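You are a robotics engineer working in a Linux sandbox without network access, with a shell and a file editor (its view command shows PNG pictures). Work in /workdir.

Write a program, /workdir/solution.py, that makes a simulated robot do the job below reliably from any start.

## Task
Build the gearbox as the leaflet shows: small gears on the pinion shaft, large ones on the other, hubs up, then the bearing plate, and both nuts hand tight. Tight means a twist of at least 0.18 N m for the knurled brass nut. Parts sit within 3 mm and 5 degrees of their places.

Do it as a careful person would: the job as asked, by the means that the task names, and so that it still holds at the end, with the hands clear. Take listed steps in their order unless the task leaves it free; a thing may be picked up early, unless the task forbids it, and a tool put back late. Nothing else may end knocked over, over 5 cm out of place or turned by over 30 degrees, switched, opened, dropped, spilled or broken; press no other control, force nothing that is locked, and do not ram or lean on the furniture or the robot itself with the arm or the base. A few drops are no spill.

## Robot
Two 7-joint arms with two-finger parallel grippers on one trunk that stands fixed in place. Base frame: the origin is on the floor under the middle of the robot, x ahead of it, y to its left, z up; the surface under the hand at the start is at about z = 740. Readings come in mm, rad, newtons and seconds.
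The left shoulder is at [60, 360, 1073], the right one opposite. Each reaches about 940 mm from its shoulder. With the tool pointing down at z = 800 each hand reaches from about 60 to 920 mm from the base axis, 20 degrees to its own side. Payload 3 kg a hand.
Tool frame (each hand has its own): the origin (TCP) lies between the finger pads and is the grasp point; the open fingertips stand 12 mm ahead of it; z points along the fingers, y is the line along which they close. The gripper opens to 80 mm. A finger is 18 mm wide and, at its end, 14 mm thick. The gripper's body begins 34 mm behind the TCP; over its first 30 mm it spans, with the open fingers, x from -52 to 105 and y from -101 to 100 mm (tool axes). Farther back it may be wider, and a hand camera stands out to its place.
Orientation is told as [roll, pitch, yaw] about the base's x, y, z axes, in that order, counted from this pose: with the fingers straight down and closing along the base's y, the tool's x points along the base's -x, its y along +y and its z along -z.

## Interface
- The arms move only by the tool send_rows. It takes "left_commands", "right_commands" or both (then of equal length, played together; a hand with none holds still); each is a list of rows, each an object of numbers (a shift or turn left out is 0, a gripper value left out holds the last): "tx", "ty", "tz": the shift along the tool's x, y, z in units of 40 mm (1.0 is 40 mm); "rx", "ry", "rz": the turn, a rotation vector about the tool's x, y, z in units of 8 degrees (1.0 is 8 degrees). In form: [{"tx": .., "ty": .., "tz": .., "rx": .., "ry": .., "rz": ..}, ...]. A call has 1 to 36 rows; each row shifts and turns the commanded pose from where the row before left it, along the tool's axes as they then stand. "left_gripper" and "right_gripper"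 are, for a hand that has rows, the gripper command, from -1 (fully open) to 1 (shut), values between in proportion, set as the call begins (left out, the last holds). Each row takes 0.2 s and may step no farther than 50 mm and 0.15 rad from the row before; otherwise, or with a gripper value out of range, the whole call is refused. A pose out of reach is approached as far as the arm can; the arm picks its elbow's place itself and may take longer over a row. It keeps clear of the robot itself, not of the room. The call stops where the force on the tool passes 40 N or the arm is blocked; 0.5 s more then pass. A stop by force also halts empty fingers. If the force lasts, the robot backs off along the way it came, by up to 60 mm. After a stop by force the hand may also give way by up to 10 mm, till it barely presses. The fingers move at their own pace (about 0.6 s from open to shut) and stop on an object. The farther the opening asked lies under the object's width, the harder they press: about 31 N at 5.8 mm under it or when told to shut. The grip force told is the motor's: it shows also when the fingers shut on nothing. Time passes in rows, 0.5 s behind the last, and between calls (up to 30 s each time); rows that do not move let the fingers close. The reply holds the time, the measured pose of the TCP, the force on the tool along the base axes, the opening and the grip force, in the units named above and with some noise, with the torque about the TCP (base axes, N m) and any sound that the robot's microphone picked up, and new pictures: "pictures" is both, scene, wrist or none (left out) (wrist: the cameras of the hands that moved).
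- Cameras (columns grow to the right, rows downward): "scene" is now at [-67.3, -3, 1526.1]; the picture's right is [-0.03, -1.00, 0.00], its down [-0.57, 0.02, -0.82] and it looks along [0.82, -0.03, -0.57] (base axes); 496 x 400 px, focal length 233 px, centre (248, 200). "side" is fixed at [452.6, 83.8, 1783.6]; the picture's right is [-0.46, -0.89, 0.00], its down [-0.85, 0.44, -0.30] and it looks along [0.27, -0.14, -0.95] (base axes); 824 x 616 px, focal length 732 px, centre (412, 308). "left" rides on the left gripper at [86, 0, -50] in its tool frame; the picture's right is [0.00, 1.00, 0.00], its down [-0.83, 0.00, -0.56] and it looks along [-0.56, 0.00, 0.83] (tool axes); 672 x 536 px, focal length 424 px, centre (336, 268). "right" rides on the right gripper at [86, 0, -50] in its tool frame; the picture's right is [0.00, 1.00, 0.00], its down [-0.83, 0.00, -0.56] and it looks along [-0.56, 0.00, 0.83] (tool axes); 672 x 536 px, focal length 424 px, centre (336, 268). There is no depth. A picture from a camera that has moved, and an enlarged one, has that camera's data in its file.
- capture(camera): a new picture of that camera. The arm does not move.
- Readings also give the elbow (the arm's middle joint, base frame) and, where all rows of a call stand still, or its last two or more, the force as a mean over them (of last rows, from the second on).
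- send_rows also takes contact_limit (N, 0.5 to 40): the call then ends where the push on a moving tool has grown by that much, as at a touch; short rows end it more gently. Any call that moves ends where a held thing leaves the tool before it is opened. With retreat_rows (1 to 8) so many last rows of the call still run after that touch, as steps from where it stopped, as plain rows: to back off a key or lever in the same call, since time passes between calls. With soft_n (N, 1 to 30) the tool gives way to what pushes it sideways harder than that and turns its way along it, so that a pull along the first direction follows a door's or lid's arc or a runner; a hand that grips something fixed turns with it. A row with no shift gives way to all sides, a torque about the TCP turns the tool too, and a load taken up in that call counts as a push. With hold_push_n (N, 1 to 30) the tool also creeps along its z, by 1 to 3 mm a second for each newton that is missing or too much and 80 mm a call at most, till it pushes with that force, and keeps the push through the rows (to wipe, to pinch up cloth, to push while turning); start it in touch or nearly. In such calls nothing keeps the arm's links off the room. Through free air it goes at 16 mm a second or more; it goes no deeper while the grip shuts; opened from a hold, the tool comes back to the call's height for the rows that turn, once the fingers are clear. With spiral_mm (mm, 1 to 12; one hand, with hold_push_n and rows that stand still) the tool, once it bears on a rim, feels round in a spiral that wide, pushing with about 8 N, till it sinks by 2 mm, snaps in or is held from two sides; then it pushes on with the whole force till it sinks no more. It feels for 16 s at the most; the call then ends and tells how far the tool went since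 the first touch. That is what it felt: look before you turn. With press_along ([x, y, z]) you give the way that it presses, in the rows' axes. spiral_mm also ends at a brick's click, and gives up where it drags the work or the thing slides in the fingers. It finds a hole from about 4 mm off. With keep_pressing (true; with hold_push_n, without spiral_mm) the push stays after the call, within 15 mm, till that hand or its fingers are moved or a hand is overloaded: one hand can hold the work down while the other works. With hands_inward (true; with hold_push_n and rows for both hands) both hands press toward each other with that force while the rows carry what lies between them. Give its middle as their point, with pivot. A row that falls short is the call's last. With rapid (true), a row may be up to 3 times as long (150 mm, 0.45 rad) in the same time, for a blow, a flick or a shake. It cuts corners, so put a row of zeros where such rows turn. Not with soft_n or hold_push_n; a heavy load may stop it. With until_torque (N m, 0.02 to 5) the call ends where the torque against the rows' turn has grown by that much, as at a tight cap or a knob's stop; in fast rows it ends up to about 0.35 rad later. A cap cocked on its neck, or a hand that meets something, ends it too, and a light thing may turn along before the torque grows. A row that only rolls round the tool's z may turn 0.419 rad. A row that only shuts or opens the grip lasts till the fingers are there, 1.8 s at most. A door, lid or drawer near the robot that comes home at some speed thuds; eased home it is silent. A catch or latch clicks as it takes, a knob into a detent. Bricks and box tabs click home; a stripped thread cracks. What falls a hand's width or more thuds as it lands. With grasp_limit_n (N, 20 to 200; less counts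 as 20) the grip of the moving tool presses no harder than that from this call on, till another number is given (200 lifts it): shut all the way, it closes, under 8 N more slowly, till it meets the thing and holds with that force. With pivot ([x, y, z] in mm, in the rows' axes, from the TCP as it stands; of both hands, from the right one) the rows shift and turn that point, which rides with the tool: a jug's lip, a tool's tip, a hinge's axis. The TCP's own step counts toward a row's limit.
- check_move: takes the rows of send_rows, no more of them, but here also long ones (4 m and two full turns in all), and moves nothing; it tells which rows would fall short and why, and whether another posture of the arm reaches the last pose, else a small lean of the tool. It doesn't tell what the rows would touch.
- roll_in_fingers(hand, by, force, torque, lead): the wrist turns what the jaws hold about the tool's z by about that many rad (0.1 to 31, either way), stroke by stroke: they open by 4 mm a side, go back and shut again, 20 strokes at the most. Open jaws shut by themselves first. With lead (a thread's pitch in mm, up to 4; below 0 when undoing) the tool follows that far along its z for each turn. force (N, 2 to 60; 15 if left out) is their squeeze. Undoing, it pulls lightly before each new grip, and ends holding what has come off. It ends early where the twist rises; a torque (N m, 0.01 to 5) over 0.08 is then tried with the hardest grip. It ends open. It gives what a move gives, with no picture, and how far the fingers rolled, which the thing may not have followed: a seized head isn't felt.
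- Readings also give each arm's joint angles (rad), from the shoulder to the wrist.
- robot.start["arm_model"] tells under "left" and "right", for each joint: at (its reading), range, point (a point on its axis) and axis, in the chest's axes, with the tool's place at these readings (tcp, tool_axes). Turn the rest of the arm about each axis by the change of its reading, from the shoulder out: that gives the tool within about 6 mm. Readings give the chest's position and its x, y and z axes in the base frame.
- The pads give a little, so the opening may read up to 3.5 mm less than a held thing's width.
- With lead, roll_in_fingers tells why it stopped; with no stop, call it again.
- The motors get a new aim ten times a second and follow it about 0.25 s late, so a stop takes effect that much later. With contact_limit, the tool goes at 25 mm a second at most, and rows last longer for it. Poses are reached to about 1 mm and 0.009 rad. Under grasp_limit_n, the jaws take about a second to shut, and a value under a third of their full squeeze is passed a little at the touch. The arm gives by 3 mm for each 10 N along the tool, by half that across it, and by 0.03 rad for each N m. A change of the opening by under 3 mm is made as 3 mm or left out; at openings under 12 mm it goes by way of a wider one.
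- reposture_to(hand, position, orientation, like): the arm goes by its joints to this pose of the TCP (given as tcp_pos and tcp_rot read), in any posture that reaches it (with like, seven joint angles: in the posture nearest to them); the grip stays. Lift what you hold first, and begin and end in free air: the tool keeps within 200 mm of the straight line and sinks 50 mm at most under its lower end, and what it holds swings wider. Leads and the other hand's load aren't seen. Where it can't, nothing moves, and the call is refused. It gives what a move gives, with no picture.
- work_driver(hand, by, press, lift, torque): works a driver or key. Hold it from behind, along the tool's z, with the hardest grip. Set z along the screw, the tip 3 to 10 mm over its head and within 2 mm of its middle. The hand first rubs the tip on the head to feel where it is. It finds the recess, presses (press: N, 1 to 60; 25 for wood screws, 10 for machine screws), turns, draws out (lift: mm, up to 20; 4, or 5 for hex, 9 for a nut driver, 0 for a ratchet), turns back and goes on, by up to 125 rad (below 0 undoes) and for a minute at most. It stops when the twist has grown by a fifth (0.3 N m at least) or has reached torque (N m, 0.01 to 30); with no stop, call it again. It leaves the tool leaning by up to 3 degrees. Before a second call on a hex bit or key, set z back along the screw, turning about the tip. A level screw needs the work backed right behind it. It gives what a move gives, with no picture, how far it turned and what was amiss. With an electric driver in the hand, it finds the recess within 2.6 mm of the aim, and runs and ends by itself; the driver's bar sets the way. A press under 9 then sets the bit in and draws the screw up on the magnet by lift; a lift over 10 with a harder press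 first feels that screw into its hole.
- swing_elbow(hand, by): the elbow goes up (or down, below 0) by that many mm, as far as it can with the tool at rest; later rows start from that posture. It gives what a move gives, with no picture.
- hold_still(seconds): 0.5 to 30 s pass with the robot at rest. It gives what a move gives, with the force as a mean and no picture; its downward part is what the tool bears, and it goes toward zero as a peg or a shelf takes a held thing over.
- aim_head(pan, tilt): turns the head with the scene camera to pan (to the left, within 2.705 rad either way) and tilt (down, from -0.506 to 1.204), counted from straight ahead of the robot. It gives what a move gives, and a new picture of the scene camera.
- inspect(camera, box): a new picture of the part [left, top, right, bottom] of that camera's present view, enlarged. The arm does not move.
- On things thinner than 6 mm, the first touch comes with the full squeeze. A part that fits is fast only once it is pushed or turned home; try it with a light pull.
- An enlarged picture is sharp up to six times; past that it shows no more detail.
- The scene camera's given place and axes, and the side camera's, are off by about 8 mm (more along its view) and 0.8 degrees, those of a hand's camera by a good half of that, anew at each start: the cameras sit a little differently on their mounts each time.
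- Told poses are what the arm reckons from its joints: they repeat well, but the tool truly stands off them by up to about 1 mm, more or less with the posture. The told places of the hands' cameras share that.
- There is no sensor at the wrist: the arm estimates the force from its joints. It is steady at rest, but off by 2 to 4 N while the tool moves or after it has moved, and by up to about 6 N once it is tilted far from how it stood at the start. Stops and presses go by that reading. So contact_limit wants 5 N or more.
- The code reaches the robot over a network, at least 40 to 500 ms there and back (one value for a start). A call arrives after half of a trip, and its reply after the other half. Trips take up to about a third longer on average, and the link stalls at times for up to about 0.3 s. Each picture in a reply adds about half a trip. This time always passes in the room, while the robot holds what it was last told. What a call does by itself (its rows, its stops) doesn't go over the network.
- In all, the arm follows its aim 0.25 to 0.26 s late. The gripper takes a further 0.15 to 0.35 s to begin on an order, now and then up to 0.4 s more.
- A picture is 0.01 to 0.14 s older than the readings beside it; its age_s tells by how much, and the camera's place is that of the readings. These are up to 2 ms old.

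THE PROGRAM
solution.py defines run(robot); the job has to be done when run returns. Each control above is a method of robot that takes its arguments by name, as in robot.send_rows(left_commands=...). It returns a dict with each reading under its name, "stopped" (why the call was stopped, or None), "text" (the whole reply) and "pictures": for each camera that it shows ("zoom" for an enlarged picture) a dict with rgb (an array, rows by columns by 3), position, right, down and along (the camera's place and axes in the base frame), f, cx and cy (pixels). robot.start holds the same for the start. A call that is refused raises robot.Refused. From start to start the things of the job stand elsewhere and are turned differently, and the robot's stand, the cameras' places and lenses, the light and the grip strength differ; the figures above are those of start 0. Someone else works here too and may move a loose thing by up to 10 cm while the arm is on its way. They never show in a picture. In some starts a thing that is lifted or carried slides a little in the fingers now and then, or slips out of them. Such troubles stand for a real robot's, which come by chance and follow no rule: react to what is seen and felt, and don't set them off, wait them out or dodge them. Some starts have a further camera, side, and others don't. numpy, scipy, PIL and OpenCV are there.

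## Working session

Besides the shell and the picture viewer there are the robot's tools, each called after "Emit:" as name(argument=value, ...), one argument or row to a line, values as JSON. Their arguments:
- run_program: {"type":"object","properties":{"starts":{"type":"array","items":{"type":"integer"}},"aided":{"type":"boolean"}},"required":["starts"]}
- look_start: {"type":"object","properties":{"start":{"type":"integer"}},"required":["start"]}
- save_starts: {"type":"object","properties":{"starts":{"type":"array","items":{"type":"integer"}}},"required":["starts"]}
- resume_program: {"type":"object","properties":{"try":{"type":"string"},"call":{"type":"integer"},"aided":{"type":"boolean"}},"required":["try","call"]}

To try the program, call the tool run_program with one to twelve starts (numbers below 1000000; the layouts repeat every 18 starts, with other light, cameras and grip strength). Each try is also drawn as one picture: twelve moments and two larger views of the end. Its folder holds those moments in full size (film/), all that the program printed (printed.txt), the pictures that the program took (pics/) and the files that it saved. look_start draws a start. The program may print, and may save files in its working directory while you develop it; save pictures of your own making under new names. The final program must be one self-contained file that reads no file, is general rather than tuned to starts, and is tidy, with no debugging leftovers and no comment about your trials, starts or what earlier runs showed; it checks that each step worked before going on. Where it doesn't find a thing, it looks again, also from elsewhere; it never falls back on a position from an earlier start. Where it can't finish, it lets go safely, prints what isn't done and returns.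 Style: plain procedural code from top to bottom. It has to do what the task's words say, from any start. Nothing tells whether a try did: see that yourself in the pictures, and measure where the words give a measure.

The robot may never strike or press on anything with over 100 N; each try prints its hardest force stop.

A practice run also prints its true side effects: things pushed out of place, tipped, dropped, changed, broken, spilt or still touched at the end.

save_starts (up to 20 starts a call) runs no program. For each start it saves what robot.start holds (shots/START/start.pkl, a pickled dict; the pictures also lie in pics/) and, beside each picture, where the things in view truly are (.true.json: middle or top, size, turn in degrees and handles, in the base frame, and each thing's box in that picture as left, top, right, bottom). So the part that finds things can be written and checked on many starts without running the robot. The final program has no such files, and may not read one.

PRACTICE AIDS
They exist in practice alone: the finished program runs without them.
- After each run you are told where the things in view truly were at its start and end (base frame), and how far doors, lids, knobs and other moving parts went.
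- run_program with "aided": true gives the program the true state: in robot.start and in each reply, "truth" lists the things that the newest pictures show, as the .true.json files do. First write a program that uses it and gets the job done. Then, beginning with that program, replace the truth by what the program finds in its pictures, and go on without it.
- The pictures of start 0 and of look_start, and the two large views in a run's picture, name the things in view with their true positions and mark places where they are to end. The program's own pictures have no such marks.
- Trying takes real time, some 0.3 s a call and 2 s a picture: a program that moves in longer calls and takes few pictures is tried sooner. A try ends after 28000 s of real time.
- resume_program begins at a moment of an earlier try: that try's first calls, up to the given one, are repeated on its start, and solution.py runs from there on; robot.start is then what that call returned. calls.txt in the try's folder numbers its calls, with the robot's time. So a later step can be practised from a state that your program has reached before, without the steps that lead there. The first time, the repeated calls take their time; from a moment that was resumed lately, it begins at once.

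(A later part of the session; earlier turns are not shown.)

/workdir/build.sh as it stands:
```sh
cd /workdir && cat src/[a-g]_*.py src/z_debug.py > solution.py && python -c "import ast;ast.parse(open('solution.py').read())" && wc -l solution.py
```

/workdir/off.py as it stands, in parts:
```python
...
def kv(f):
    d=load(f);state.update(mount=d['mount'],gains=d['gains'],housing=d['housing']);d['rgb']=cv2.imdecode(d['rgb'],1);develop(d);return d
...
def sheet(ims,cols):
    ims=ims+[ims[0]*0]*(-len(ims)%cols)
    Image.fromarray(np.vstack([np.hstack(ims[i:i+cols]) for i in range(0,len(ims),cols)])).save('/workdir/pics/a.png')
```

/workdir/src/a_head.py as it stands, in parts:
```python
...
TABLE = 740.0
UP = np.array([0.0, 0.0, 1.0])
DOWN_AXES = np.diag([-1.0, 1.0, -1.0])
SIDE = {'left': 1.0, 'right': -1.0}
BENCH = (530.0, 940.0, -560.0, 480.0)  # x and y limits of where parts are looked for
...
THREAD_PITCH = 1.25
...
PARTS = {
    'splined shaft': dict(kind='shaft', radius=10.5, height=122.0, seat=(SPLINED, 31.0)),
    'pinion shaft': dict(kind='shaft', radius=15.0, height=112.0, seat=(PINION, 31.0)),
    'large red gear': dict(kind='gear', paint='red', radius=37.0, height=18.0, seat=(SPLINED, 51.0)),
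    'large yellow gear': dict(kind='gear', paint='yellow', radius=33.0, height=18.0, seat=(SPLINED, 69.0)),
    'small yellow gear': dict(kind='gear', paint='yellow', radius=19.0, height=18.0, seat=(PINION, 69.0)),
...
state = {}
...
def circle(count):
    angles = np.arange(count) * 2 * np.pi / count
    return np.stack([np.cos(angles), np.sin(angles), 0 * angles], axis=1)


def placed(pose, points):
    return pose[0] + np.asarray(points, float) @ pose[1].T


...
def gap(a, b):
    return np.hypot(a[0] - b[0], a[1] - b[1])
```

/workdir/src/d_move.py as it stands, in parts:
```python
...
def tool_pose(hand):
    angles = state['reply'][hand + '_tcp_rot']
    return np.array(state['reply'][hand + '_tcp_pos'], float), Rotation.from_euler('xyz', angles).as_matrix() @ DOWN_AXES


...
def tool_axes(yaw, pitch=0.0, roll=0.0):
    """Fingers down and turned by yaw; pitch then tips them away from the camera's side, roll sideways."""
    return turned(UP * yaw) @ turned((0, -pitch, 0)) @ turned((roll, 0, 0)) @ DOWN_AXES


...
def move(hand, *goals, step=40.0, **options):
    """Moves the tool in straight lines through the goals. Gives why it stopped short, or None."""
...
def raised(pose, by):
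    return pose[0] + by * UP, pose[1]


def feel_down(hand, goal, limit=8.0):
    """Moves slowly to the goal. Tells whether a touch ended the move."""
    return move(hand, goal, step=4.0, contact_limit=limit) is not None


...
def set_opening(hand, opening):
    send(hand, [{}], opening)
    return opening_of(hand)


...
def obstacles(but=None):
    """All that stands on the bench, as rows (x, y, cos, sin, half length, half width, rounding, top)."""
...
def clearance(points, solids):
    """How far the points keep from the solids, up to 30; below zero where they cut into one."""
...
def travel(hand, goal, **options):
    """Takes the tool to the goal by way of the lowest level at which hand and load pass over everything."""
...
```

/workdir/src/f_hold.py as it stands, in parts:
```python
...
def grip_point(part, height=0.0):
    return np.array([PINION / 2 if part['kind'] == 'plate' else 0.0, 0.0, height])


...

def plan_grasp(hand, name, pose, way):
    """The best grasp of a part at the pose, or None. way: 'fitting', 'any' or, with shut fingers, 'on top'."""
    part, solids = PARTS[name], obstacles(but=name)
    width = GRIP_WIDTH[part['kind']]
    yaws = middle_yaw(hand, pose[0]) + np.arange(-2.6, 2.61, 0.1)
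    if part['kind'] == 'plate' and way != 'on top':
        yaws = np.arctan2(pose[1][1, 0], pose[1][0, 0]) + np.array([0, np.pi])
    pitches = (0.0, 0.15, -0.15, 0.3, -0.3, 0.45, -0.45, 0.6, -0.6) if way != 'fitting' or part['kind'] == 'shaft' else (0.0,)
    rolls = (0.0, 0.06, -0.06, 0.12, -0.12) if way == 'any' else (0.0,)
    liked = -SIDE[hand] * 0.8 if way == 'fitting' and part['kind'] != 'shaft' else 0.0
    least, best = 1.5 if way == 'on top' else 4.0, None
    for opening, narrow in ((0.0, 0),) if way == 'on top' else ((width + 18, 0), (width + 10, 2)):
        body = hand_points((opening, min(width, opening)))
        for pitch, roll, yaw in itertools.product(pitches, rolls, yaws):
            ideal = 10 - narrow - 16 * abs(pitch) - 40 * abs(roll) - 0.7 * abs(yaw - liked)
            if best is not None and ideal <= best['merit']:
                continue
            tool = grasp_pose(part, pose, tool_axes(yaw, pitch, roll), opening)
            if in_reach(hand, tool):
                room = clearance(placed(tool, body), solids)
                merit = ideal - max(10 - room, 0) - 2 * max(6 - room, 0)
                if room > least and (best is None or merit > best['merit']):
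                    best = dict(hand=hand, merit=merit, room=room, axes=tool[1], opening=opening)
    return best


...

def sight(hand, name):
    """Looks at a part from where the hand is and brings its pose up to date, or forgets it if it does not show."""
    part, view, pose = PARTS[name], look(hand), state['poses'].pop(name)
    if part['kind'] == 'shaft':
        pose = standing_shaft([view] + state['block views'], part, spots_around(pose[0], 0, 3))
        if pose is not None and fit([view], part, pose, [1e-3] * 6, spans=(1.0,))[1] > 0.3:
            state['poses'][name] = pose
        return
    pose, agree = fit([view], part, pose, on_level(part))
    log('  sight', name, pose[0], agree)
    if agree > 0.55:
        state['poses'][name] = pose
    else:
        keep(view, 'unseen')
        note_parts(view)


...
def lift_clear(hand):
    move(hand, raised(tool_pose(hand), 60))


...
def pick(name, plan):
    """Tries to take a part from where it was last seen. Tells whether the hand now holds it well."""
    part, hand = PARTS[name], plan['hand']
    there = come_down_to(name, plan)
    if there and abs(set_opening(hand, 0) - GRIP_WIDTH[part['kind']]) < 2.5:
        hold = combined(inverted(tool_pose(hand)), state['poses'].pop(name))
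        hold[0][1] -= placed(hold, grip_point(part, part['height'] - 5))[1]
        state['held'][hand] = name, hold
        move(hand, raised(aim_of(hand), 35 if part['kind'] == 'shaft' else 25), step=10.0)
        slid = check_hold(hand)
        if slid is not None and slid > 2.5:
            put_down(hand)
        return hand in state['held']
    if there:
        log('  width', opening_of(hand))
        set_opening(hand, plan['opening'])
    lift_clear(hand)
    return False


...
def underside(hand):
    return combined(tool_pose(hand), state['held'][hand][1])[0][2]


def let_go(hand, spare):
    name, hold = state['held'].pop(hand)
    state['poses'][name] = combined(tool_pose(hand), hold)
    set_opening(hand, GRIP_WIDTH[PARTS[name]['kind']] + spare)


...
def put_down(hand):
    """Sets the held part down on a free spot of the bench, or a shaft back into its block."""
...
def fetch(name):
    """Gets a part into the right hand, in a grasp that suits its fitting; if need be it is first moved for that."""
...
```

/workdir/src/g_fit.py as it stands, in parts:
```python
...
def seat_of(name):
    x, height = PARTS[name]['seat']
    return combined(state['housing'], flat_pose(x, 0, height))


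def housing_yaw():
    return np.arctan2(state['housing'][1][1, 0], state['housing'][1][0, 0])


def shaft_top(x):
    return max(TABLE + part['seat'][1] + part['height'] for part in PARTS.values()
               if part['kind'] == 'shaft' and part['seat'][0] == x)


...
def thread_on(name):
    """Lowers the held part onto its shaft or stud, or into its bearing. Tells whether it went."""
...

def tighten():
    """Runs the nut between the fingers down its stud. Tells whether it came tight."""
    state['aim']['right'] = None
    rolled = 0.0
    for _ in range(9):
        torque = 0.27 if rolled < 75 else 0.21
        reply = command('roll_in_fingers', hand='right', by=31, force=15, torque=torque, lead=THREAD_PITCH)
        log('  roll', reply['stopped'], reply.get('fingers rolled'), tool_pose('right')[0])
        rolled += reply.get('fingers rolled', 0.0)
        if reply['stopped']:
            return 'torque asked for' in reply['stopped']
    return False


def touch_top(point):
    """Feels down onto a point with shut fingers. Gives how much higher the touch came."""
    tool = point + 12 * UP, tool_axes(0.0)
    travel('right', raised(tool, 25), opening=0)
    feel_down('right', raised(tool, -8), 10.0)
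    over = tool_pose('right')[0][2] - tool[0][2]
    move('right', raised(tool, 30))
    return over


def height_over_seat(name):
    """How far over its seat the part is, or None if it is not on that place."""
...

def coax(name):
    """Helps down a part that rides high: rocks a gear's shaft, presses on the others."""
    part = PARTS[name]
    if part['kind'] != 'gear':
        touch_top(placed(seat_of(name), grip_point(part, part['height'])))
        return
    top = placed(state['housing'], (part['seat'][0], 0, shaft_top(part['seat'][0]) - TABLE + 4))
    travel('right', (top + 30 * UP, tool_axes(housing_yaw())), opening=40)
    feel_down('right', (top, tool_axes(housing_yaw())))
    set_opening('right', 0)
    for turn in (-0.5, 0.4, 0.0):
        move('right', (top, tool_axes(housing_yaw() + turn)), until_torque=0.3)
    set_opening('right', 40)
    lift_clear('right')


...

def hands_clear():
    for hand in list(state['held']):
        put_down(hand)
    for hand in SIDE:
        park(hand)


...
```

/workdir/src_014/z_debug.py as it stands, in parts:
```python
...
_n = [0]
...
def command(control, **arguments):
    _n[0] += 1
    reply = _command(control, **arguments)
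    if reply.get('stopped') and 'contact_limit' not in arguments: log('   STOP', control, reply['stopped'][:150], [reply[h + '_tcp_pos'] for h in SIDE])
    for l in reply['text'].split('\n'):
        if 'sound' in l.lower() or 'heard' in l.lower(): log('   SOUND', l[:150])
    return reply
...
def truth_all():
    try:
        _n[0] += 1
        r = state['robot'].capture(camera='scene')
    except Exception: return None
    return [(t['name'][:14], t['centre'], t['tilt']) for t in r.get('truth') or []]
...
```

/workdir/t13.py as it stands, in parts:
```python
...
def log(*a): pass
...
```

```bash
cd /workdir; for s in 1 6 11; do echo == $s; sed -n '/bearing plate/,$p' runs/015_start$s/log.txt | grep -v "^.* poses" | sed -n '/come down.*bearing plate\|drag bearing/,$p' | grep -v "  hold\|  sight" | cut -c1-210 | head -44; done
```

```text
== 1
531 #252 drag bearing plate [-11.48 27.7 0.000]
535 #253 come down left bearing plate [644.8 -32.6 764.0] (-0.007 [0.000 -0.000 0.000]) room 15.00 0.000
557 #261 come down right bearing plate [631.9 -4.65 756.9] (1.44 [-0.016 -0.119 0.000]) room 8.47 39.5
574 #269 put down bearing plate [570.0 50.0 740.0] 1.44
583 #274 come down right bearing plate [573.1 73.8 755.5] (1.44 [0.000 -0.000 0.000]) room 15.81 39.5
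607 #286 inserted bearing plate False 865.1 seat 864.0 entry 893.0 (-1.50 -3.90 4.50) (TRUE (([4.95 -0.329 8.88] 0)))
616 #290   seated bearing plate 0.562 0.836 (((760.0 -75.0 870.0) -90.0 0))
616 #290 come down right first nut [580.4 -34.2 755.0] (0.845 [0.000 -0.000 0.000]) room 28.5 43.0
641 #302 inserted first nut True 882.2 seat 874.0 entry 890.0 (-1.10 -2.60 0.300) (TRUE (([-0.516 -0.200 7.80] 0)))
704 #303   roll None 19.02 [760.0 -148.7 893.6]
764 #304   roll None 15.53 [760.0 -148.1 890.4]
829 #305    STOP roll_in_fingers the twist at the wrist rose to the torque asked for ((478.7 399.6 999.5) (759.5 -149.0 889.7))
829 #305   roll the twist at the wrist rose to the torque asked for 6.37 [759.5 -149.0 889.7]
836 #309   seated first nut 0.519 -0.411 (((760.0 -148.0 881.0) 28.0 0) ((773.0 150.0 747.0) 13.00 0))
836 #309 drag second nut [30.0 0.000 0.000]
843 #310 come down left second nut [772.8 149.3 766.0] (1.43 [0.000 -0.000 0.000]) room 3.26 0.000
848 #312   again 70 None
854 #315 search second nut left ((772.4 150.0 950) 1.43 -0.300) False
860 #317 search second nut left ((772.4 150.0 950) -0.800 -0.300) True
860 #317 drag second nut [30.0 0.000 0.000]
860 #317 come down left second nut [772.7 149.3 766.0] (1.43 [0.000 -0.000 0.000]) room 3.26 0.000
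870 #319   again 70 None
875 #322 search second nut left ((772.3 149.3 950) 1.43 -0.300) False
882 #324 search second nut left ((772.3 149.3 950) -0.800 -0.300) True
882 #324 drag second nut [30.0 0.000 0.000]
882 #324 come down left second nut [772.7 149.3 766.0] (1.43 [0.000 -0.000 0.000]) room 3.26 0.000
891 #326   again 70 None
896 #329 search second nut left ((772.0 149.8 950) 1.43 -0.300) False
903 #331 search second nut left ((772.0 149.8 950) -0.800 -0.300) True
903 #331 drag second nut [30.0 0.000 0.000]
903 #331 come down left second nut [772.7 149.6 766.0] (1.43 [0.000 -0.000 0.000]) room 3.57 0.000
913 #333   again 70 None
918 #336 search second nut left ((772.4 149.8 950) 1.43 -0.300) False
925 #338 search second nut left ((772.4 149.8 950) -0.800 -0.300) True
925 #338 drag second nut [30.0 0.000 0.000]
925 #338 come down left second nut [772.7 149.4 766.0] (1.43 [0.000 -0.000 0.000]) room 3.41 0.000
935 #340   again 70 None
940 #343 search second nut left ((771.9 149.9 950) 1.43 -0.300) False
946 #345 search second nut left ((771.9 149.9 950) -0.800 -0.300) True
946 #345 drag second nut [30.0 0.000 0.000]
946 #345 come down left second nut [772.7 149.4 766.0] (1.43 [0.000 -0.000 0.000]) room 3.35 0.000
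956 #347   again 70 None
962 #350 search second nut left ((773.3 149.4 950) 1.43 -0.300) False
968 #352 search second nut left ((773.3 149.4 950) -0.800 -0.300) True
== 6
380 #215 come down right bearing plate [579.5 -55.3 755.5] (1.84 [0.000 -0.000 0.000]) room 19.34 39.5
402 #227 inserted bearing plate True 864.9 seat 864.0 entry 893.0 (-1.40 1.60 0.500) (TRUE (([5.42 0.050 8.99] 0)))
408 #231   seated bearing plate 0.542 0.651 (((760.0 -75.0 870.0) -89.0 0))
411 #232 come down left first nut [670.4 162.9 755.0] (-0.198 [0.000 -0.000 0.000]) room 10.36 43.0
424 #240 put down first nut [640.0 130.0 740.0] -0.200
433 #246 come down right first nut [640.0 130.0 755.0] (0.287 [0.000 -0.000 0.000]) room 12.25 43.0
456 #258 inserted first nut True 882.3 seat 874.0 entry 890.0 (1.50 2.50 -0.600) (TRUE (([0.200 -0.083 8.00] 0)))
521 #259   roll None 18.85 [760.0 -147.8 893.5]
584 #260   roll None 15.71 [760.0 -147.9 889.8]
632 #261    STOP roll_in_fingers the twist at the wrist rose to the torque asked for ((479.4 400.6 999.6) (760.1 -147.8 889.2))
632 #261   roll the twist at the wrist rose to the torque asked for 4.82 [760.1 -147.8 889.2]
637 #265   seated first nut 0.615 -0.220 (((760.0 -148.0 881.0) 68.0 0) ((842.0 118.0 747.0) 8.00 0))
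637 #265 drag second nut [0.000 30.0 0.000]
641 #266 come down left second nut [840.9 118.6 767.3] (0.015 [0.002 -0.150 0.000]) room 6.83 0.000
650 #270   again 22 False
654 #273 search second nut left ((841.0 117.9 950) 0.012 -0.300) True
654 #273 drag second nut [0.000 30.0 0.000]
654 #273 come down left second nut [841.7 118.4 767.3] (0.015 [0.002 -0.150 0.000]) room 6.91 0.000
664 #277   again 22 False
668 #280 search second nut left ((841.1 118.2 950) 0.012 -0.300) True
668 #280 drag second nut [0.000 30.0 0.000]
668 #280 come down left second nut [841.6 118.2 767.3] (0.015 [0.002 -0.150 0.000]) room 6.91 0.000
678 #284   again 22 False
682 #287 search second nut left ((841.3 119.3 950) 0.014 -0.300) True
682 #287 drag second nut [0.000 30.0 0.000]
682 #287 come down left second nut [841.9 118.2 767.3] (-0.085 [-0.013 -0.149 0.000]) room 5.59 0.000
692 #291   again 22 False
697 #294 search second nut left ((839.1 117.3 950) -0.082 -0.300) True
697 #294 drag second nut [0.000 30.0 0.000]
697 #294 come down left second nut [841.6 118.4 767.3] (0.015 [0.002 -0.150 0.000]) room 6.91 0.000
708 #298   again 22 False
713 #301 search second nut left ((841.3 119.3 950) 0.016 -0.300) True
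713 #301 drag second nut [0.000 30.0 0.000]
713 #301 come down left second nut [841.6 118.0 767.3] (0.014 [0.002 -0.150 0.000]) room 6.91 0.000
724 #305   again 22 False
729 #308 search second nut left ((839.9 118.1 950) 0.012 -0.300) True
729 #308 drag second nut [0.000 30.0 0.000]
729 #308 come down left second nut [841.5 118.3 767.3] (0.015 [0.002 -0.150 0.000]) room 6.91 0.000
739 #312   again 22 False
743 #315 search second nut left ((840.2 118.5 950) 0.016 -0.300) True
743 #315 drag second nut [0.000 30.0 0.000]
743 #315 come down left second nut [841.7 118.3 767.3] (0.015 [0.002 -0.150 0.000]) room 6.91 0.000
753 #319   again 22 False
757 #322 search second nut left ((840.1 118.1 950) 0.017 -0.300) True
== 11
401 #216 come down left bearing plate [627.4 -100.8 756.9] (1.14 [-0.050 -0.109 0.000]) room 7.67 39.5
415 #224 put down bearing plate [580.0 -100.0 740.0] 1.14
417 #225    STOP send_rows stopped in row 2 (left hand): the held thing left the tool; the commanded pose is now the measured one ((589.5 -76.9 782.5) (479.7 -399.3 1000.2))
418 #227 LOST bearing plate [589.4 -77.1 782.3] ((bearing plate (590.0 -82.0 746.0) 0))
422 #229 search bearing plate left ((589.4 -77.1 950) 1.14 -0.300) True
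426 #230 come down right bearing plate [590.8 -76.9 755.5] (1.28 [0.000 -0.000 0.000]) room 5.27 39.5
448 #242 inserted bearing plate True 864.8 seat 864.0 entry 893.0 (-0.500 -1.30 2.00) (TRUE (([5.22 0.323 8.89] 0)))
454 #246   seated bearing plate 0.583 0.885 (((760.0 -75.0 870.0) -90.0 0))
454 #246 come down right first nut [619.5 138.2 755.0] (0.513 [0.000 -0.000 0.000]) room 10.73 43.0
476 #258 inserted first nut True 881.7 seat 874.0 entry 890.0 (0.900 -0.100 1.90) (TRUE (([0.932 -0.002 7.90] 0)))
541 #259   roll None 19.02 [760.1 -148.1 893.0]
604 #260   roll None 15.53 [760.0 -148.1 890.9]
638 #261    STOP roll_in_fingers the twist at the wrist rose to the torque asked for ((480.7 399.6 1000.4) (759.8 -148.4 890.3))
638 #261   roll the twist at the wrist rose to the torque asked for 3.21 [759.8 -148.4 890.3]
644 #265   seated first nut 0.712 -0.342 (((760.0 -148.0 881.0) 59.0 0) ((866.0 121.0 747.0) 30.0 0))
644 #265 drag second nut [0.000 30.0 0.000]
650 #266 come down left second nut [866.1 122.2 768.3] (-0.372 [-0.109 -0.279 0.000]) room 3.84 0.000
666 #273 come down left second nut [866.0 152.7 757.9] (-3.15 [-0.060 -0.300 0.000]) room 8.99 43.0
682 #280    STOP send_rows stopped in row 3 (left hand): the held thing left the tool; the commanded pose is now the measured one ((867.9 151.2 781.7) (481.3 -399.9 1000.4))
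683 #282 LOST second nut [867.9 151.2 781.7] ((knurled brass  (760.0 -148.0 881.0) 0) (knurled brass  (868.0 150.0 747.0) 0))
686 #284 search second nut left ((867.9 151.2 950) -3.15 -0.300) True
686 #284 come down left second nut [867.0 151.1 757.9] (-3.15 [-0.060 -0.300 0.000]) room 7.80 43.0
699 #291    STOP send_rows stopped in row 3 (left hand): the held thing left the tool; the commanded pose is now the measured one ((867.2 150.5 784.0) (481.3 -399.9 1000.3))
700 #293 LOST second nut [867.2 150.6 783.8] ((knurled brass  (760.0 -148.0 881.0) 0) (knurled brass  (869.0 149.0 747.0) 0))
703 #295 search second nut left ((867.2 150.6 950) -3.15 -0.300) True
703 #295 come down left second nut [867.3 150.3 758.6] (-3.16 [-0.122 -0.299 0.000]) room 9.67 43.0
716 #303 put down second nut [640.0 130.0 740.0] -3.16
732 #309 come down right second nut [640.0 130.0 755.0] (0.287 [0.000 -0.000 0.000]) room 12.05 43.0
749 #318    STOP send_rows stopped in row 4 (right hand): the held thing left the tool; the commanded pose is now the measured one ((480.0 399.2 1000.3) (640.3 128.5 879.4))
750 #320 LOST second nut [640.4 128.8 879.9] ((knurled brass  (760.0 -148.0 881.0) 0) (knurled brass  (626.0 79.0 747.0) 180))
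753 #322 search second nut right ((640.4 128.8 950) 0.288 -0.300) True
753 #322 come down right second nut [625.6 79.6 755.0] (0.546 [0.000 -0.000 0.000]) room 11.15 43.0
761 #326   again 22 False
765 #329 search second nut right ((622.8 77.9 950) 0.546 -0.300) True
765 #329 come down right second nut [625.6 79.3 755.0] (0.546 [0.000 -0.000 0.000]) room 11.31 43.0
768 #331   again 70 None
772 #334 search second nut right ((625.6 79.2 950) 0.549 -0.300) True
772 #334 come down right second nut [625.4 79.2 755.0] (0.546 [0.000 -0.000 0.000]) room 11.50 43.0
780 #338   again 22 False
784 #341 search second nut right ((622.8 77.1 950) 0.548 -0.300) True
784 #341 come down right second nut [625.5 79.2 755.0] (0.546 [0.000 -0.000 0.000]) room 11.43 43.0
792 #345   again 22 False
796 #348 search second nut right ((622.8 77.3 950) 0.543 -0.300) True
796 #348 come down right second nut [625.6 79.2 755.0] (0.546 [0.000 -0.000 0.000]) room 11.34 43.0
```

```bash
cd /workdir; sed -n '/come down.*first nut\|drag first/,$p' runs/015_start8/log.txt | cut -c1-330 | head -60
```

```text
488 #232 come down left first nut [778.3 220.7 755.0] (0.623 [0.000 -0.000 0.000]) room 12.97 43.0
494 #234   sight first nut [778.3 221.0 740.0] 0.868
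498 #236   sight first nut [778.3 221.1 740.0] 0.981
505 #240   hold first nut [-0.266 0.095 14.66] [0.001 -0.000 -1.000] was [-0.278 -0.000 14.80] [0.003 0.000 -1.000] 0.951 24.4 (TRUE (([0.118 -0.023 7.20] 0)))
505 #240 put down first nut [610.0 160.0 740.0] 0.623
509 #242   hold first nut [-0.254 0.117 14.58] [0.000 -0.001 -1.000] was [-0.266 0.095 14.66] [0.001 -0.000 -1.000] 0.976 24.6 (TRUE (([0.105 0.337 7.40] 0)))
518 #246 come down right first nut [610.0 160.0 755.0] (0.543 [0.000 -0.000 0.000]) room 13.10 43.0
524 #248   sight first nut [609.9 159.6 740.0] 0.849
529 #250   sight first nut [609.9 159.5 740.0] 0.833
536 #254   hold first nut [-0.555 0.023 14.75] [0.002 -0.002 -1.000] was [-0.567 0.018 14.90] [0.003 -0.002 -1.000] 0.976 24.4 (TRUE (([-0.600 -0.213 7.20] 0)))
542 #256   hold first nut [-0.553 -0.080 15.23] [0.001 -0.002 -1.000] was [-0.555 0.023 14.75] [0.002 -0.002 -1.000] 0.976 24.4 (TRUE (([-0.385 -0.384 7.80] 0)))
545 #258 inserted first nut True 881.8 seat 874.0 entry 890.0 (-0.400 0.600 0.500) (TRUE (([-0.285 -0.283 8.00] 0)))
610 #259   roll None 18.85 [760.1 -148.3 892.7]
674 #260   roll None 15.71 [760.0 -147.0 890.3]
738 #261    STOP roll_in_fingers the twist at the wrist rose to the torque asked for ((479.5 399.5 1000.5) (760.7 -148.0 889.8))
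738 #261   roll the twist at the wrist rose to the torque asked for 4.24 [760.7 -148.0 889.8]
744 #265   seated first nut 0.692 -0.177 (((688.0 13.00 747.0) 21.0 0) ((760.0 -148.0 881.0) 22.0 0))
744 #265 drag second nut [-30.0 0.000 0.000]
752 #266 come down left second nut [688.2 13.27 766.0] (0.110 [0.000 -0.000 0.000]) room 5.10 0.000
757 #268   sight second nut [688.1 13.03 740.0] 0.827
762 #270   sight second nut [688.1 13.08 740.0] 0.918
773 #274 come down right second nut [658.2 13.27 755.0] (0.043 [0.000 -0.000 0.000]) room 6.00 43.0
778 #276   sight second nut [661.4 12.43 740.0] 0.774
778 #276   again 70 None
780 #277 come down right second nut [661.4 12.43 755.0] (0.040 [0.000 -0.000 0.000]) room 6.00 35.0
782 #279   sight second nut [661.5 12.24 740.0] 0.736
787 #281   sight second nut [661.3 12.38 740.0] 0.811
793 #285   hold second nut [0.323 -0.112 14.66] [-0.001 -0.001 -1.000] was [0.313 0.018 14.90] [0.000 -0.002 -1.000] 0.952 24.6 (TRUE (([0.188 0.323 7.50] 0)))
799 #287   hold second nut [0.342 -0.165 15.09] [-0.002 -0.001 -1.000] was [0.323 -0.112 14.66] [-0.001 -0.001 -1.000] 0.976 24.6 (TRUE (([0.600 0.200 8.30] 0)))
802 #289 inserted second nut True 882.0 seat 874.0 entry 890.0 (-1.10 0.900 1.10) (TRUE (([0.400 0.000 8.10] 0)))
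866 #290   roll None 18.68 [759.9 -2.50 893.5]
929 #291   roll None 15.71 [759.7 -1.50 889.7]
976 #292    STOP roll_in_fingers the force on the tool passed its limit at 53 N (the readings are from after the stop); the commanded pose is now the measured one ((480.6 400.5 999.3) (745.2 3.70 888.1))
976 #292   roll the force on the tool passed its limit at 53 N (the readings are from after the stop); the commanded pose is now the measured one 6.30 [745.2 3.70 888.1]
982 #296   seated second nut 0.654 -0.039 (((760.0 -2.00 881.0) 89.0 0) ((760.0 -148.0 881.0) 22.0 0))
982 #297 FAILED the second nut does not go home ((pinion shaft (760.0 -46.0 827.0) 0) (splined shaft (760.0 -94.0 832.0) 0) (large red mark (760.0 -94.0 800.0) 0) (large yellow m (760.0 -94.0 818.0) 0) (small yellow m (760.0 -46.0 818.0) 0) (large green ma (760.0 -94.0 836.0) 0) (small green ma (760.0 -46.0 836.0) 0) (large blue
```

View /workdir/runs/015_start8/film.png

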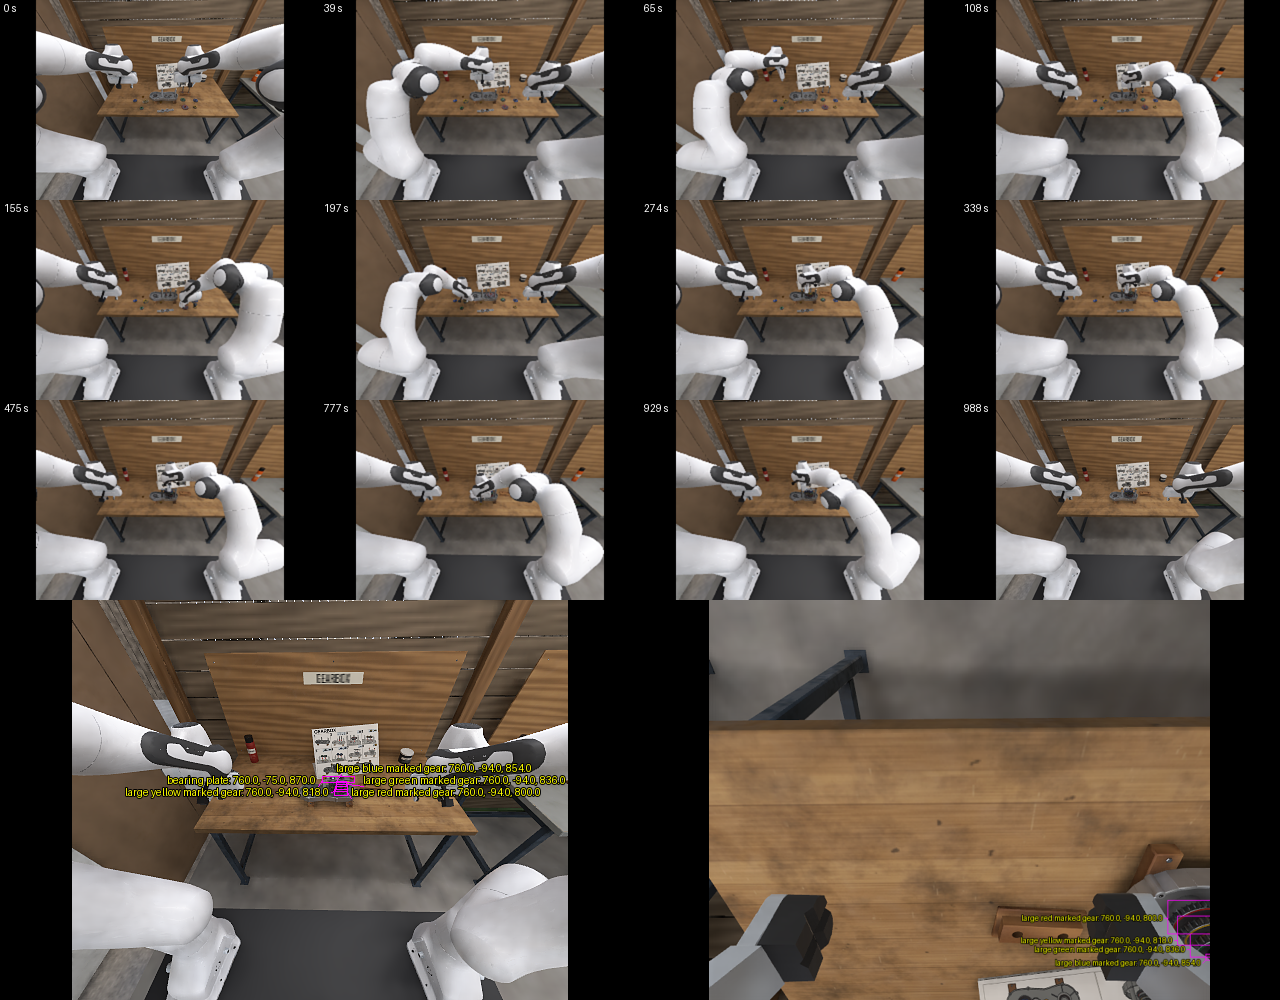

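```bash
cd /workdir; cat > t14.py <<'E'
from off import *
import sys
ims=[]
for f in sys.argv[1:]:
    v=kv(f)
    ims.append(cv2.resize(v['rgb'][::-1,::-1].copy(),None,fx=.75,fy=.75,interpolation=cv2.INTER_AREA))
sheet(ims,3)
E
ls runs/015_start{1,6,11}/*unseen* | tr '\n' ' '; python t14.py $(ls runs/015_start1/*unseen* | head -1) $(ls runs/015_start6/*unseen* | tail -1)  $(ls runs/015_start11/*unseen* | tail -1); grep -h "sight second" runs/015_start{1,6,11}/log.txt | awk '{print $NF}' | tr '\n' ' '
```

```text
runs/015_start1/v0312_unseen.pkl runs/015_start1/v0319_unseen.pkl runs/015_start1/v0326_unseen.pkl runs/015_start1/v0333_unseen.pkl runs/015_start1/v0340_unseen.pkl runs/015_start1/v0347_unseen.pkl runs/015_start1/v0354_unseen.pkl runs/015_start1/v0361_unseen.pkl runs/015_start1/v0368_unseen.pkl runs/015_start1/v0375_unseen.pkl runs/015_start1/v0382_unseen.pkl runs/015_start1/v0389_unseen.pkl runs/015_start11/v0326_unseen.pkl runs/015_start11/v0331_unseen.pkl runs/015_start11/v0338_unseen.pkl runs/015_start11/v0343_unseen.pkl runs/015_start11/v0345_unseen.pkl runs/015_start11/v0350_unseen.pkl runs/015_start11/v0357_unseen.pkl runs/015_start11/v0362_unseen.pkl runs/015_start11/v0367_unseen.pkl runs/015_start11/v0372_unseen.pkl runs/015_start11/v0377_unseen.pkl runs/015_start11/v0382_unseen.pkl runs/015_start11/v0384_unseen.pkl runs/015_start11/v0389_unseen.pkl runs/015_start6/v0270_unseen.pkl runs/015_start6/v0277_unseen.pkl runs/015_start6/v0284_unseen.pkl runs/015_start6/v0291_unseen.pkl runs/015_start6/v0298_unseen.pkl runs/015_start6/v0305_unseen.pkl runs/015_start6/v0312_unseen.pkl runs/015_start6/v0319_unseen.pkl runs/015_start6/v0326_unseen.pkl runs/015_start6/v0333_unseen.pkl runs/015_start6/v0340_unseen.pkl runs/015_start6/v0347_unseen.pkl 0.000 0.000 0.000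 0.000 0.000 0.000 0.000 0.000 0.000 0.000 0.000 0.000 0.887 0.000 0.811 0.000 0.925 0.000 0.865 0.000 0.868 0.000 0.887 0.000 0.849 0.000 0.849 0.000 0.849 0.000 0.830 0.000 0.846 0.000 0.827 0.000 0.885 0.885 0.926 0.722 0.944 0.833 0.981 0.778 0.755 0.887 0.577 0.377 0.509 0.577 0.321 0.500 0.308 0.442 0.577 0.288 0.396 0.481 0.404 0.415 0.491 0.340 0.462 
```

View /workdir/pics/a.png

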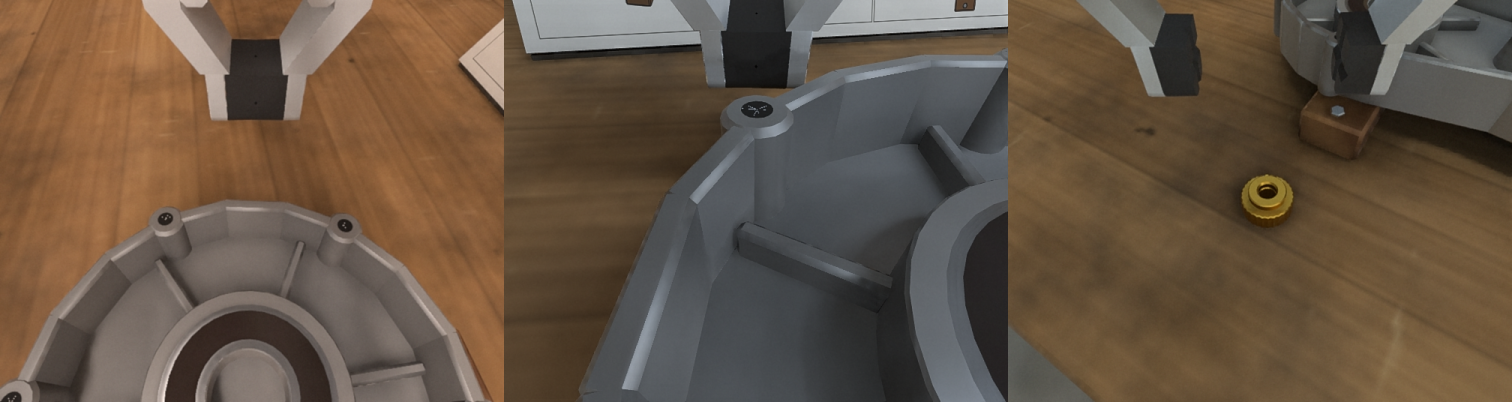

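```bash
cd /workdir; cat > solution.py <<'E'
import numpy as np
from PIL import Image
def run(robot):
    def show(tag,r): print(tag,round(r['time_s']),r['right_tcp_pos'],r['right_tcp_rot'],r['right_gripper_width'],r['right_ft_force'],r.get('fingers rolled'),(r['stopped'] or '')[:60])
    show('start',robot.start)
    for i in range(7):
        r=robot.roll_in_fingers(hand='right',by=1.5,force=15,torque=0.27,lead=1.25); show('roll',r)
        if i==0: print(r['text'][:900])
        if r['stopped']: break
    print(r['text'][:600])
    r=robot.send_rows(right_commands=[{}],pictures='wrist')
    Image.fromarray(r['pictures']['right']['rgb'][::-1,::-1]).save('end.png')
E
```

```text
(no output)
```

Emit:
resume_program(
  try="015_start8",
  call=291,
)

```text
start 8: the program ran to its end; ended at 1084 s after 8 calls; force stops 0; side effects: none; picture: runs/016_start8/film.png
truly, at the start (base frame, mm): pinion shaft middle [841.0, -244.0, 804.0], turned -95.0 degrees; splined shaft middle [835.0, -314.0, 809.0], turned -95.0 degrees; large red marked gear middle [622.0, -242.0, 749.0], turned -53.0 degrees; large yellow marked gear middle [706.0, 182.0, 749.0], turned -89.0 degrees; small yellow marked gear middle [623.0, -345.0, 749.0], turned 112.0 degrees; large green marked gear middle [735.0, -238.0, 749.0], turned -161.0 degrees; small green marked gear middle [602.0, 210.0, 749.0], turned 136.0 degrees; large blue marked gear middle [725.0, -377.0, 749.0], turned -157.0 degrees; small blue marked gear middle [716.0, 302.0, 749.0], turned 157.0 degrees; bearing plate middle [573.0, -37.0, 746.0], turned -81.0 degrees; knurled brass nut middle [688.0, 13.0, 747.0], turned 21.0 degrees; knurled brass nut middle [778.0, 220.0, 747.0], turned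 -13.0 degrees; shaft block middle [838.0, -279.0, 752.0], turned -95.0 degrees
truly, at the end (base frame, mm): pinion shaft middle [760.0, -46.0, 827.0], turned -94.0 degrees; splined shaft middle [760.0, -94.0, 832.0], turned -98.0 degrees; large red marked gear middle [760.0, -94.0, 800.0], turned -7.0 degrees; large yellow marked gear middle [760.0, -94.0, 818.0], turned -66.0 degrees; small yellow marked gear middle [760.0, -46.0, 818.0], turned 164.0 degrees; large green marked gear middle [760.0, -94.0, 836.0], turned -114.0 degrees; small green marked gear middle [760.0, -46.0, 836.0], turned -173.0 degrees; large blue marked gear middle [760.0, -94.0, 854.0], turned -111.0 degrees; small blue marked gear middle [760.0, -46.0, 854.0], turned -156.0 degrees; bearing plate middle [760.0, -75.0, 870.0], turned -90.0 degrees; knurled brass nut middle [760.0, -2.0, 881.0], turned 88.0 degrees; knurled brass nut middle [760.0, -148.0, 881.0], turned 22.0 degrees; shaft block middle [838.0, -279.0, 752.0], turned -95.0 degrees; leaflet middle [1060.0, -143.0, 873.0], turned -78.0 degrees
start 929 [759.7, -1.3, 889.7] [0.003, 0.005, -1.429] 38.9 [-1.3, 1.0, -1.4] 15.708 
roll 951 [759.6, -1.5, 889.9] [0.0, 0.0, -0.84] 38.9 [0.8, 0.4, -2.2] 1.501 
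time_s: 951.0
left_tcp_pos: [481.1, 400.5, 998.8]
left_tcp_rot: [-0.005, 0.002, -0.002]
left_ft_force: [0.6, 1.1, 0.2]
left_mean force: [0.65, 1.16, 0.17]
left_ft_torque: [-0.11, -0.14, -0.07]
left_gripper_width: 0.0
left_finger_force: 26.5
left_joint angles: [0.127, -0.283, -0.223, 2.573, -0.077, 0.848, -0.04]
left_elbow: [51.9, 380.0, 1399.0]
right_tcp_pos: [759.6, -1.5, 889.9]
right_tcp_rot: [0.0, 0.0, -0.84]
right_ft_force: [0.8, 0.4, -2.2]
right_mean force: [0.74, 0.47, -2.29]
right_ft_torque: [-0.07, 0.09, 0.01]
right_gripper_width: 38.9
right_finger_force: 0.0
right_joint angles: [0.522, 1.018, -0.089, 0.951, 0.084, 1.176, 1.281]
right_elbow: [334.0, -211.0, 1169.0]
chest position: [-0.0, 0.0, 1073.0]
chest axes: [[1.0, 0.0, 0.0], [0.0, 1.0, 0.0], [0.0, 0.0, 1.0]]
head pan, tilt: [0.012, 0.759]
fingers rolled: 1.501
strokes: 2
roll 966 [759.8, -1.6, 889.9] [0.0, 0.0, -1.29] 38.9 [0.5, 0.1, -1.8] 1.501 
roll 996 [759.9, -1.8, 889.9] [0.0, -0.002, -0.838] 38.9 [0.6, 2.7, 0.6] 1.501 
roll 1013 [760.2, -3.0, 889.9] [0.0, -0.002, -1.288] 38.9 [0.1, 1.1, -1.7] 1.501 
roll 1036 [759.3, -1.6, 890.0] [0.0, 0.0, -0.696] 38.9 [-0.9, 0.6, -1.0] 1.501 
roll 1060 [759.3, -0.8, 890.0] [0.0, 0.0, -1.129] 39.2 [-0.2, 0.0, -1.9] 1.501 
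roll 1083 [759.2, -1.5, 890.0] [0.0, -0.004, -0.531] 39.5 [1.1, 1.0, -1.1] 1.501 
time_s: 1082.6
left_tcp_pos: [481.1, 400.5, 998.8]
left_tcp_rot: [-0.005, 0.002, -0.002]
left_ft_force: [0.2, 1.4, 0.0]
left_mean force: [0.33, 1.34, 0.0]
left_ft_torque: [-0.04, -0.15, -0.08]
left_gripper_width: 0.0
left_finger_force: 26.4
left_joint angles: [0.126, -0.283, -0.223, 2.573, -0.077, 0.848, -0.04]
left_elbow: [51.9, 380.0, 1399.0]
right_tcp_pos: [759.2, -1.5, 890.0]
right_tcp_rot: [0.0, -0.004, -0.531]
right_ft_force: [1.1, 1.0, -1.1]
right_mean force: [1.03, 1.2, -0.99]
right_ft_torque: [-0.27, 0.1, -0.17]
right_gripper_width: 39.5
right_finger_force: 0.1
right_joint angles: [0.
```

View /workdir/runs/016_start8/end.png

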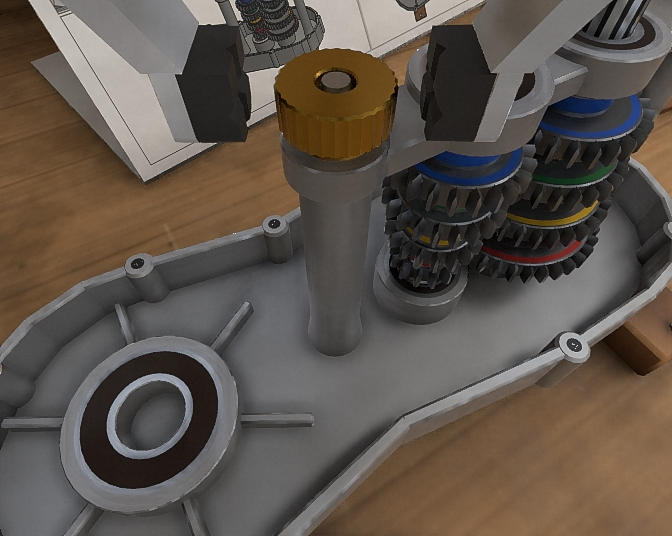

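```bash
cd /workdir; python - <<'E'
s=open('src/f_hold.py').read()
s=s.replace('''def plan_grasp(''','''def in_sight(part, pose, tool, solids):
    """Tells whether none of the solids hides the middle of the part's top from the tool's camera."""
    tops = placed(pose, circle(4) * 6 + grip_point(part, part['height']))
    return clearance(np.linspace(tops, placed(tool, [CAMERA] * 4), 25), solids) > 0


def plan_grasp(''')
s=s.replace('''                merit = ideal - max(10 - room, 0) - 2 * max(6 - room, 0)
                if room > least and (best is None or merit > best['merit']):
                    best = dict(hand=hand, merit=merit, room=room, axes=tool[1], opening=opening)
''','''                blind = room > least and not in_sight(part, pose, raised(tool, 70), solids)
                merit = ideal - max(10 - room, 0) - 2 * max(6 - room, 0) - 8 * blind
                if room > least and not (blind and way == 'fitting') and (best is None or merit > best['merit']):
                    best = dict(hand=hand, merit=merit, room=room, axes=tool[1], opening=opening)
''')
s=s.replace('''        sight(hand, name)
        if stopped or''','''        if in_sight(part, planned, tool_pose(hand), obstacles(but=name)):
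            sight(hand, name)
        if stopped or''')
s=s.replace('''        set_opening(hand, plan['opening'])
    lift_clear''','''        set_opening(hand, plan['opening'])
        del state['poses'][name]
    lift_clear''')
open('src/f_hold.py','w').write(s)
s=open('src/a_head.py').read()
s=s.replace("SIDE = {","CAMERA = (86.0, 0.0, -50.0)  # a hand's camera, in tool axes\nSIDE = {")
open('src/a_head.py','w').write(s)
s=open('src/g_fit.py').read()
a=s.index('def tighten');b=s.index('def touch_top')
s=s[:a]+'''def tighten(name, over):
    """Runs down a nut that stands this far over its seat. Tells whether it came tight."""
    tool = seat_of(name)[0] + (over + 19.5) * UP, tool_axes(housing_yaw())  # the fingertips pass over the plate's bosses
    if gap(tool[0], tool_pose('right')[0]) > 6:
        travel('right', raised(tool, 25), opening=40)
    feel_down('right', tool)
    state['aim']['right'] = None
    for _ in range(6):
        reply = command('roll_in_fingers', hand='right', by=31, force=15, torque=0.22, lead=THREAD_PITCH)
        log('  roll', reply['stopped'], reply.get('fingers rolled'), tool_pose('right')[0], truth_all() and truth_now('brass'))
        if reply['stopped']:
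            break
    tight = 'torque asked for' in (reply['stopped'] or '')
    if tight:
        reply = command('roll_in_fingers', hand='right', by=0.6, force=15, torque=0.28, lead=THREAD_PITCH)
        log('  last', reply['stopped'], reply.get('fingers rolled'), tool_pose('right')[0], truth_now('brass'))
    return tight


'''+s[b:]
a=s.index('def coax');b=s.index('def hands_clear')
s=s[:a]+'''def rock_shaft(x):
    """Turns a shaft to and fro by its top, so that the gears on it find their way down."""
    top = placed(state['housing'], (x, 0, shaft_top(x) - TABLE + 4))
    travel('right', (top + 30 * UP, tool_axes(housing_yaw())), opening=40)
    feel_down('right', (top, tool_axes(housing_yaw())))
    set_opening('right', 0)
    for turn in (-0.5, 0.4, 0.0):
        move('right', (top, tool_axes(housing_yaw() + turn)), until_torque=0.3)
    set_opening('right', 40)


def fit_part(name):
    """Tries to bring a part to its seat. Tells whether it sits there."""
    part, seat = PARTS[name], seat_of(name)
    fetch(name)
    if not thread_on(name):
        if 'right' in state['held']:
            put_down('right')
        return False
    over = min(underside('right') - seat[0][2], 10)
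    let_go('right', 12.0)
    state['poses'][name] = seat
    for _ in range(4):
        tight = part['kind'] != 'nut' or tighten(name, over)
        lift_clear('right')
        over = height_over_seat(name)
        if over is None:
            del state['poses'][name]
            return False
        if tight and abs(over) < 2.5:
            return True
        if part['kind'] == 'gear':
            rock_shaft(part['seat'][0])
        elif part['kind'] == 'plate':
            touch_top(placed(seat, grip_point(part, part['height'] + over)))
    raise RuntimeError(f'the {name} does not go home')


'''+s[b:]
open('src/g_fit.py','w').write(s)
s=open('src/z_debug.py').read()
s+='''def truth_now(key):
    try:
        _n[0] += 1
        r = state['robot'].capture(camera='right')
    except Exception: return None
    return [(t['centre'], t['yaw']) for t in r.get('truth') or [] if key in t['name'] and t['centre'][2] > 800]
'''
open('src/z_debug.py','w').write(s)
s=open('src/g_fit.py').read().replace("truth_all() and truth_now('brass')","reply['stopped'] and truth_now('brass')");open('src/g_fit.py','w').write(s)
E
sh build.sh; python t13.py
```

```text
1308 solution.py
0 second nut [895. 175.] any left room 17.5 yaw -0.0 lean 0.45 1s
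1 splined shaft [ 890. -305.] fit right room 19.1 yaw -0.0 lean 0.30 0s; pinion shaft [ 887. -235.] fit right room 8.0 yaw 0.0 lean 0.45 0s; bearing plate [641. -56.] TOP left room 15.0 yaw -0.0 lean 0.00 0s; second nut [773. 150.] TOP left room 3.6 yaw -1.8 lean 0.00 2s
2 
3 
4 
5 
6 second nut [842. 118.] TOP left room 5.3 yaw -0.1 lean 0.15 2s
7 
8 first nut [688.  13.] TOP left room 5.0 yaw 0.1 lean 0.00 5s
9 
10 bearing plate [648. -83.] TOP right room 15.0 yaw 0.0 lean 0.00 0s; second nut [870. 242.] any left room 30.0 yaw -0.0 lean 0.30 1s
11 second nut [866. 121.] TOP left room 3.8 yaw -0.4 lean 0.30 1s
12 
13 bearing plate [633. -95.] any right room 6.4 yaw 1.7 lean 0.19 0s; second nut [829. 134.] any left room 4.9 yaw -2.7 lean 0.12 1s
14 large green gear [ 729. -203.] fit right room 5.2 yaw 1.7 lean 0.00 0s
15 bearing plate [621. -87.] any left room 5.4 yaw 1.1 lean 0.32 0s
16 splined shaft [ 888. -242.] fit right room 8.2 yaw 0.2 lean 0.45 0s; pinion shaft [ 884. -173.] fit right room 9.6 yaw 0.1 lean 0.45 0s; large green gear [ 727. -205.] fit right room 6.0 yaw 1.6 lean 0.00 0s; bearing plate [626. -69.] any left room 4.7 yaw 1.0 lean 0.32 0s
17 first nut [661.  81.] fit right room 4.9 yaw -0.2 lean 0.00 0s
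```

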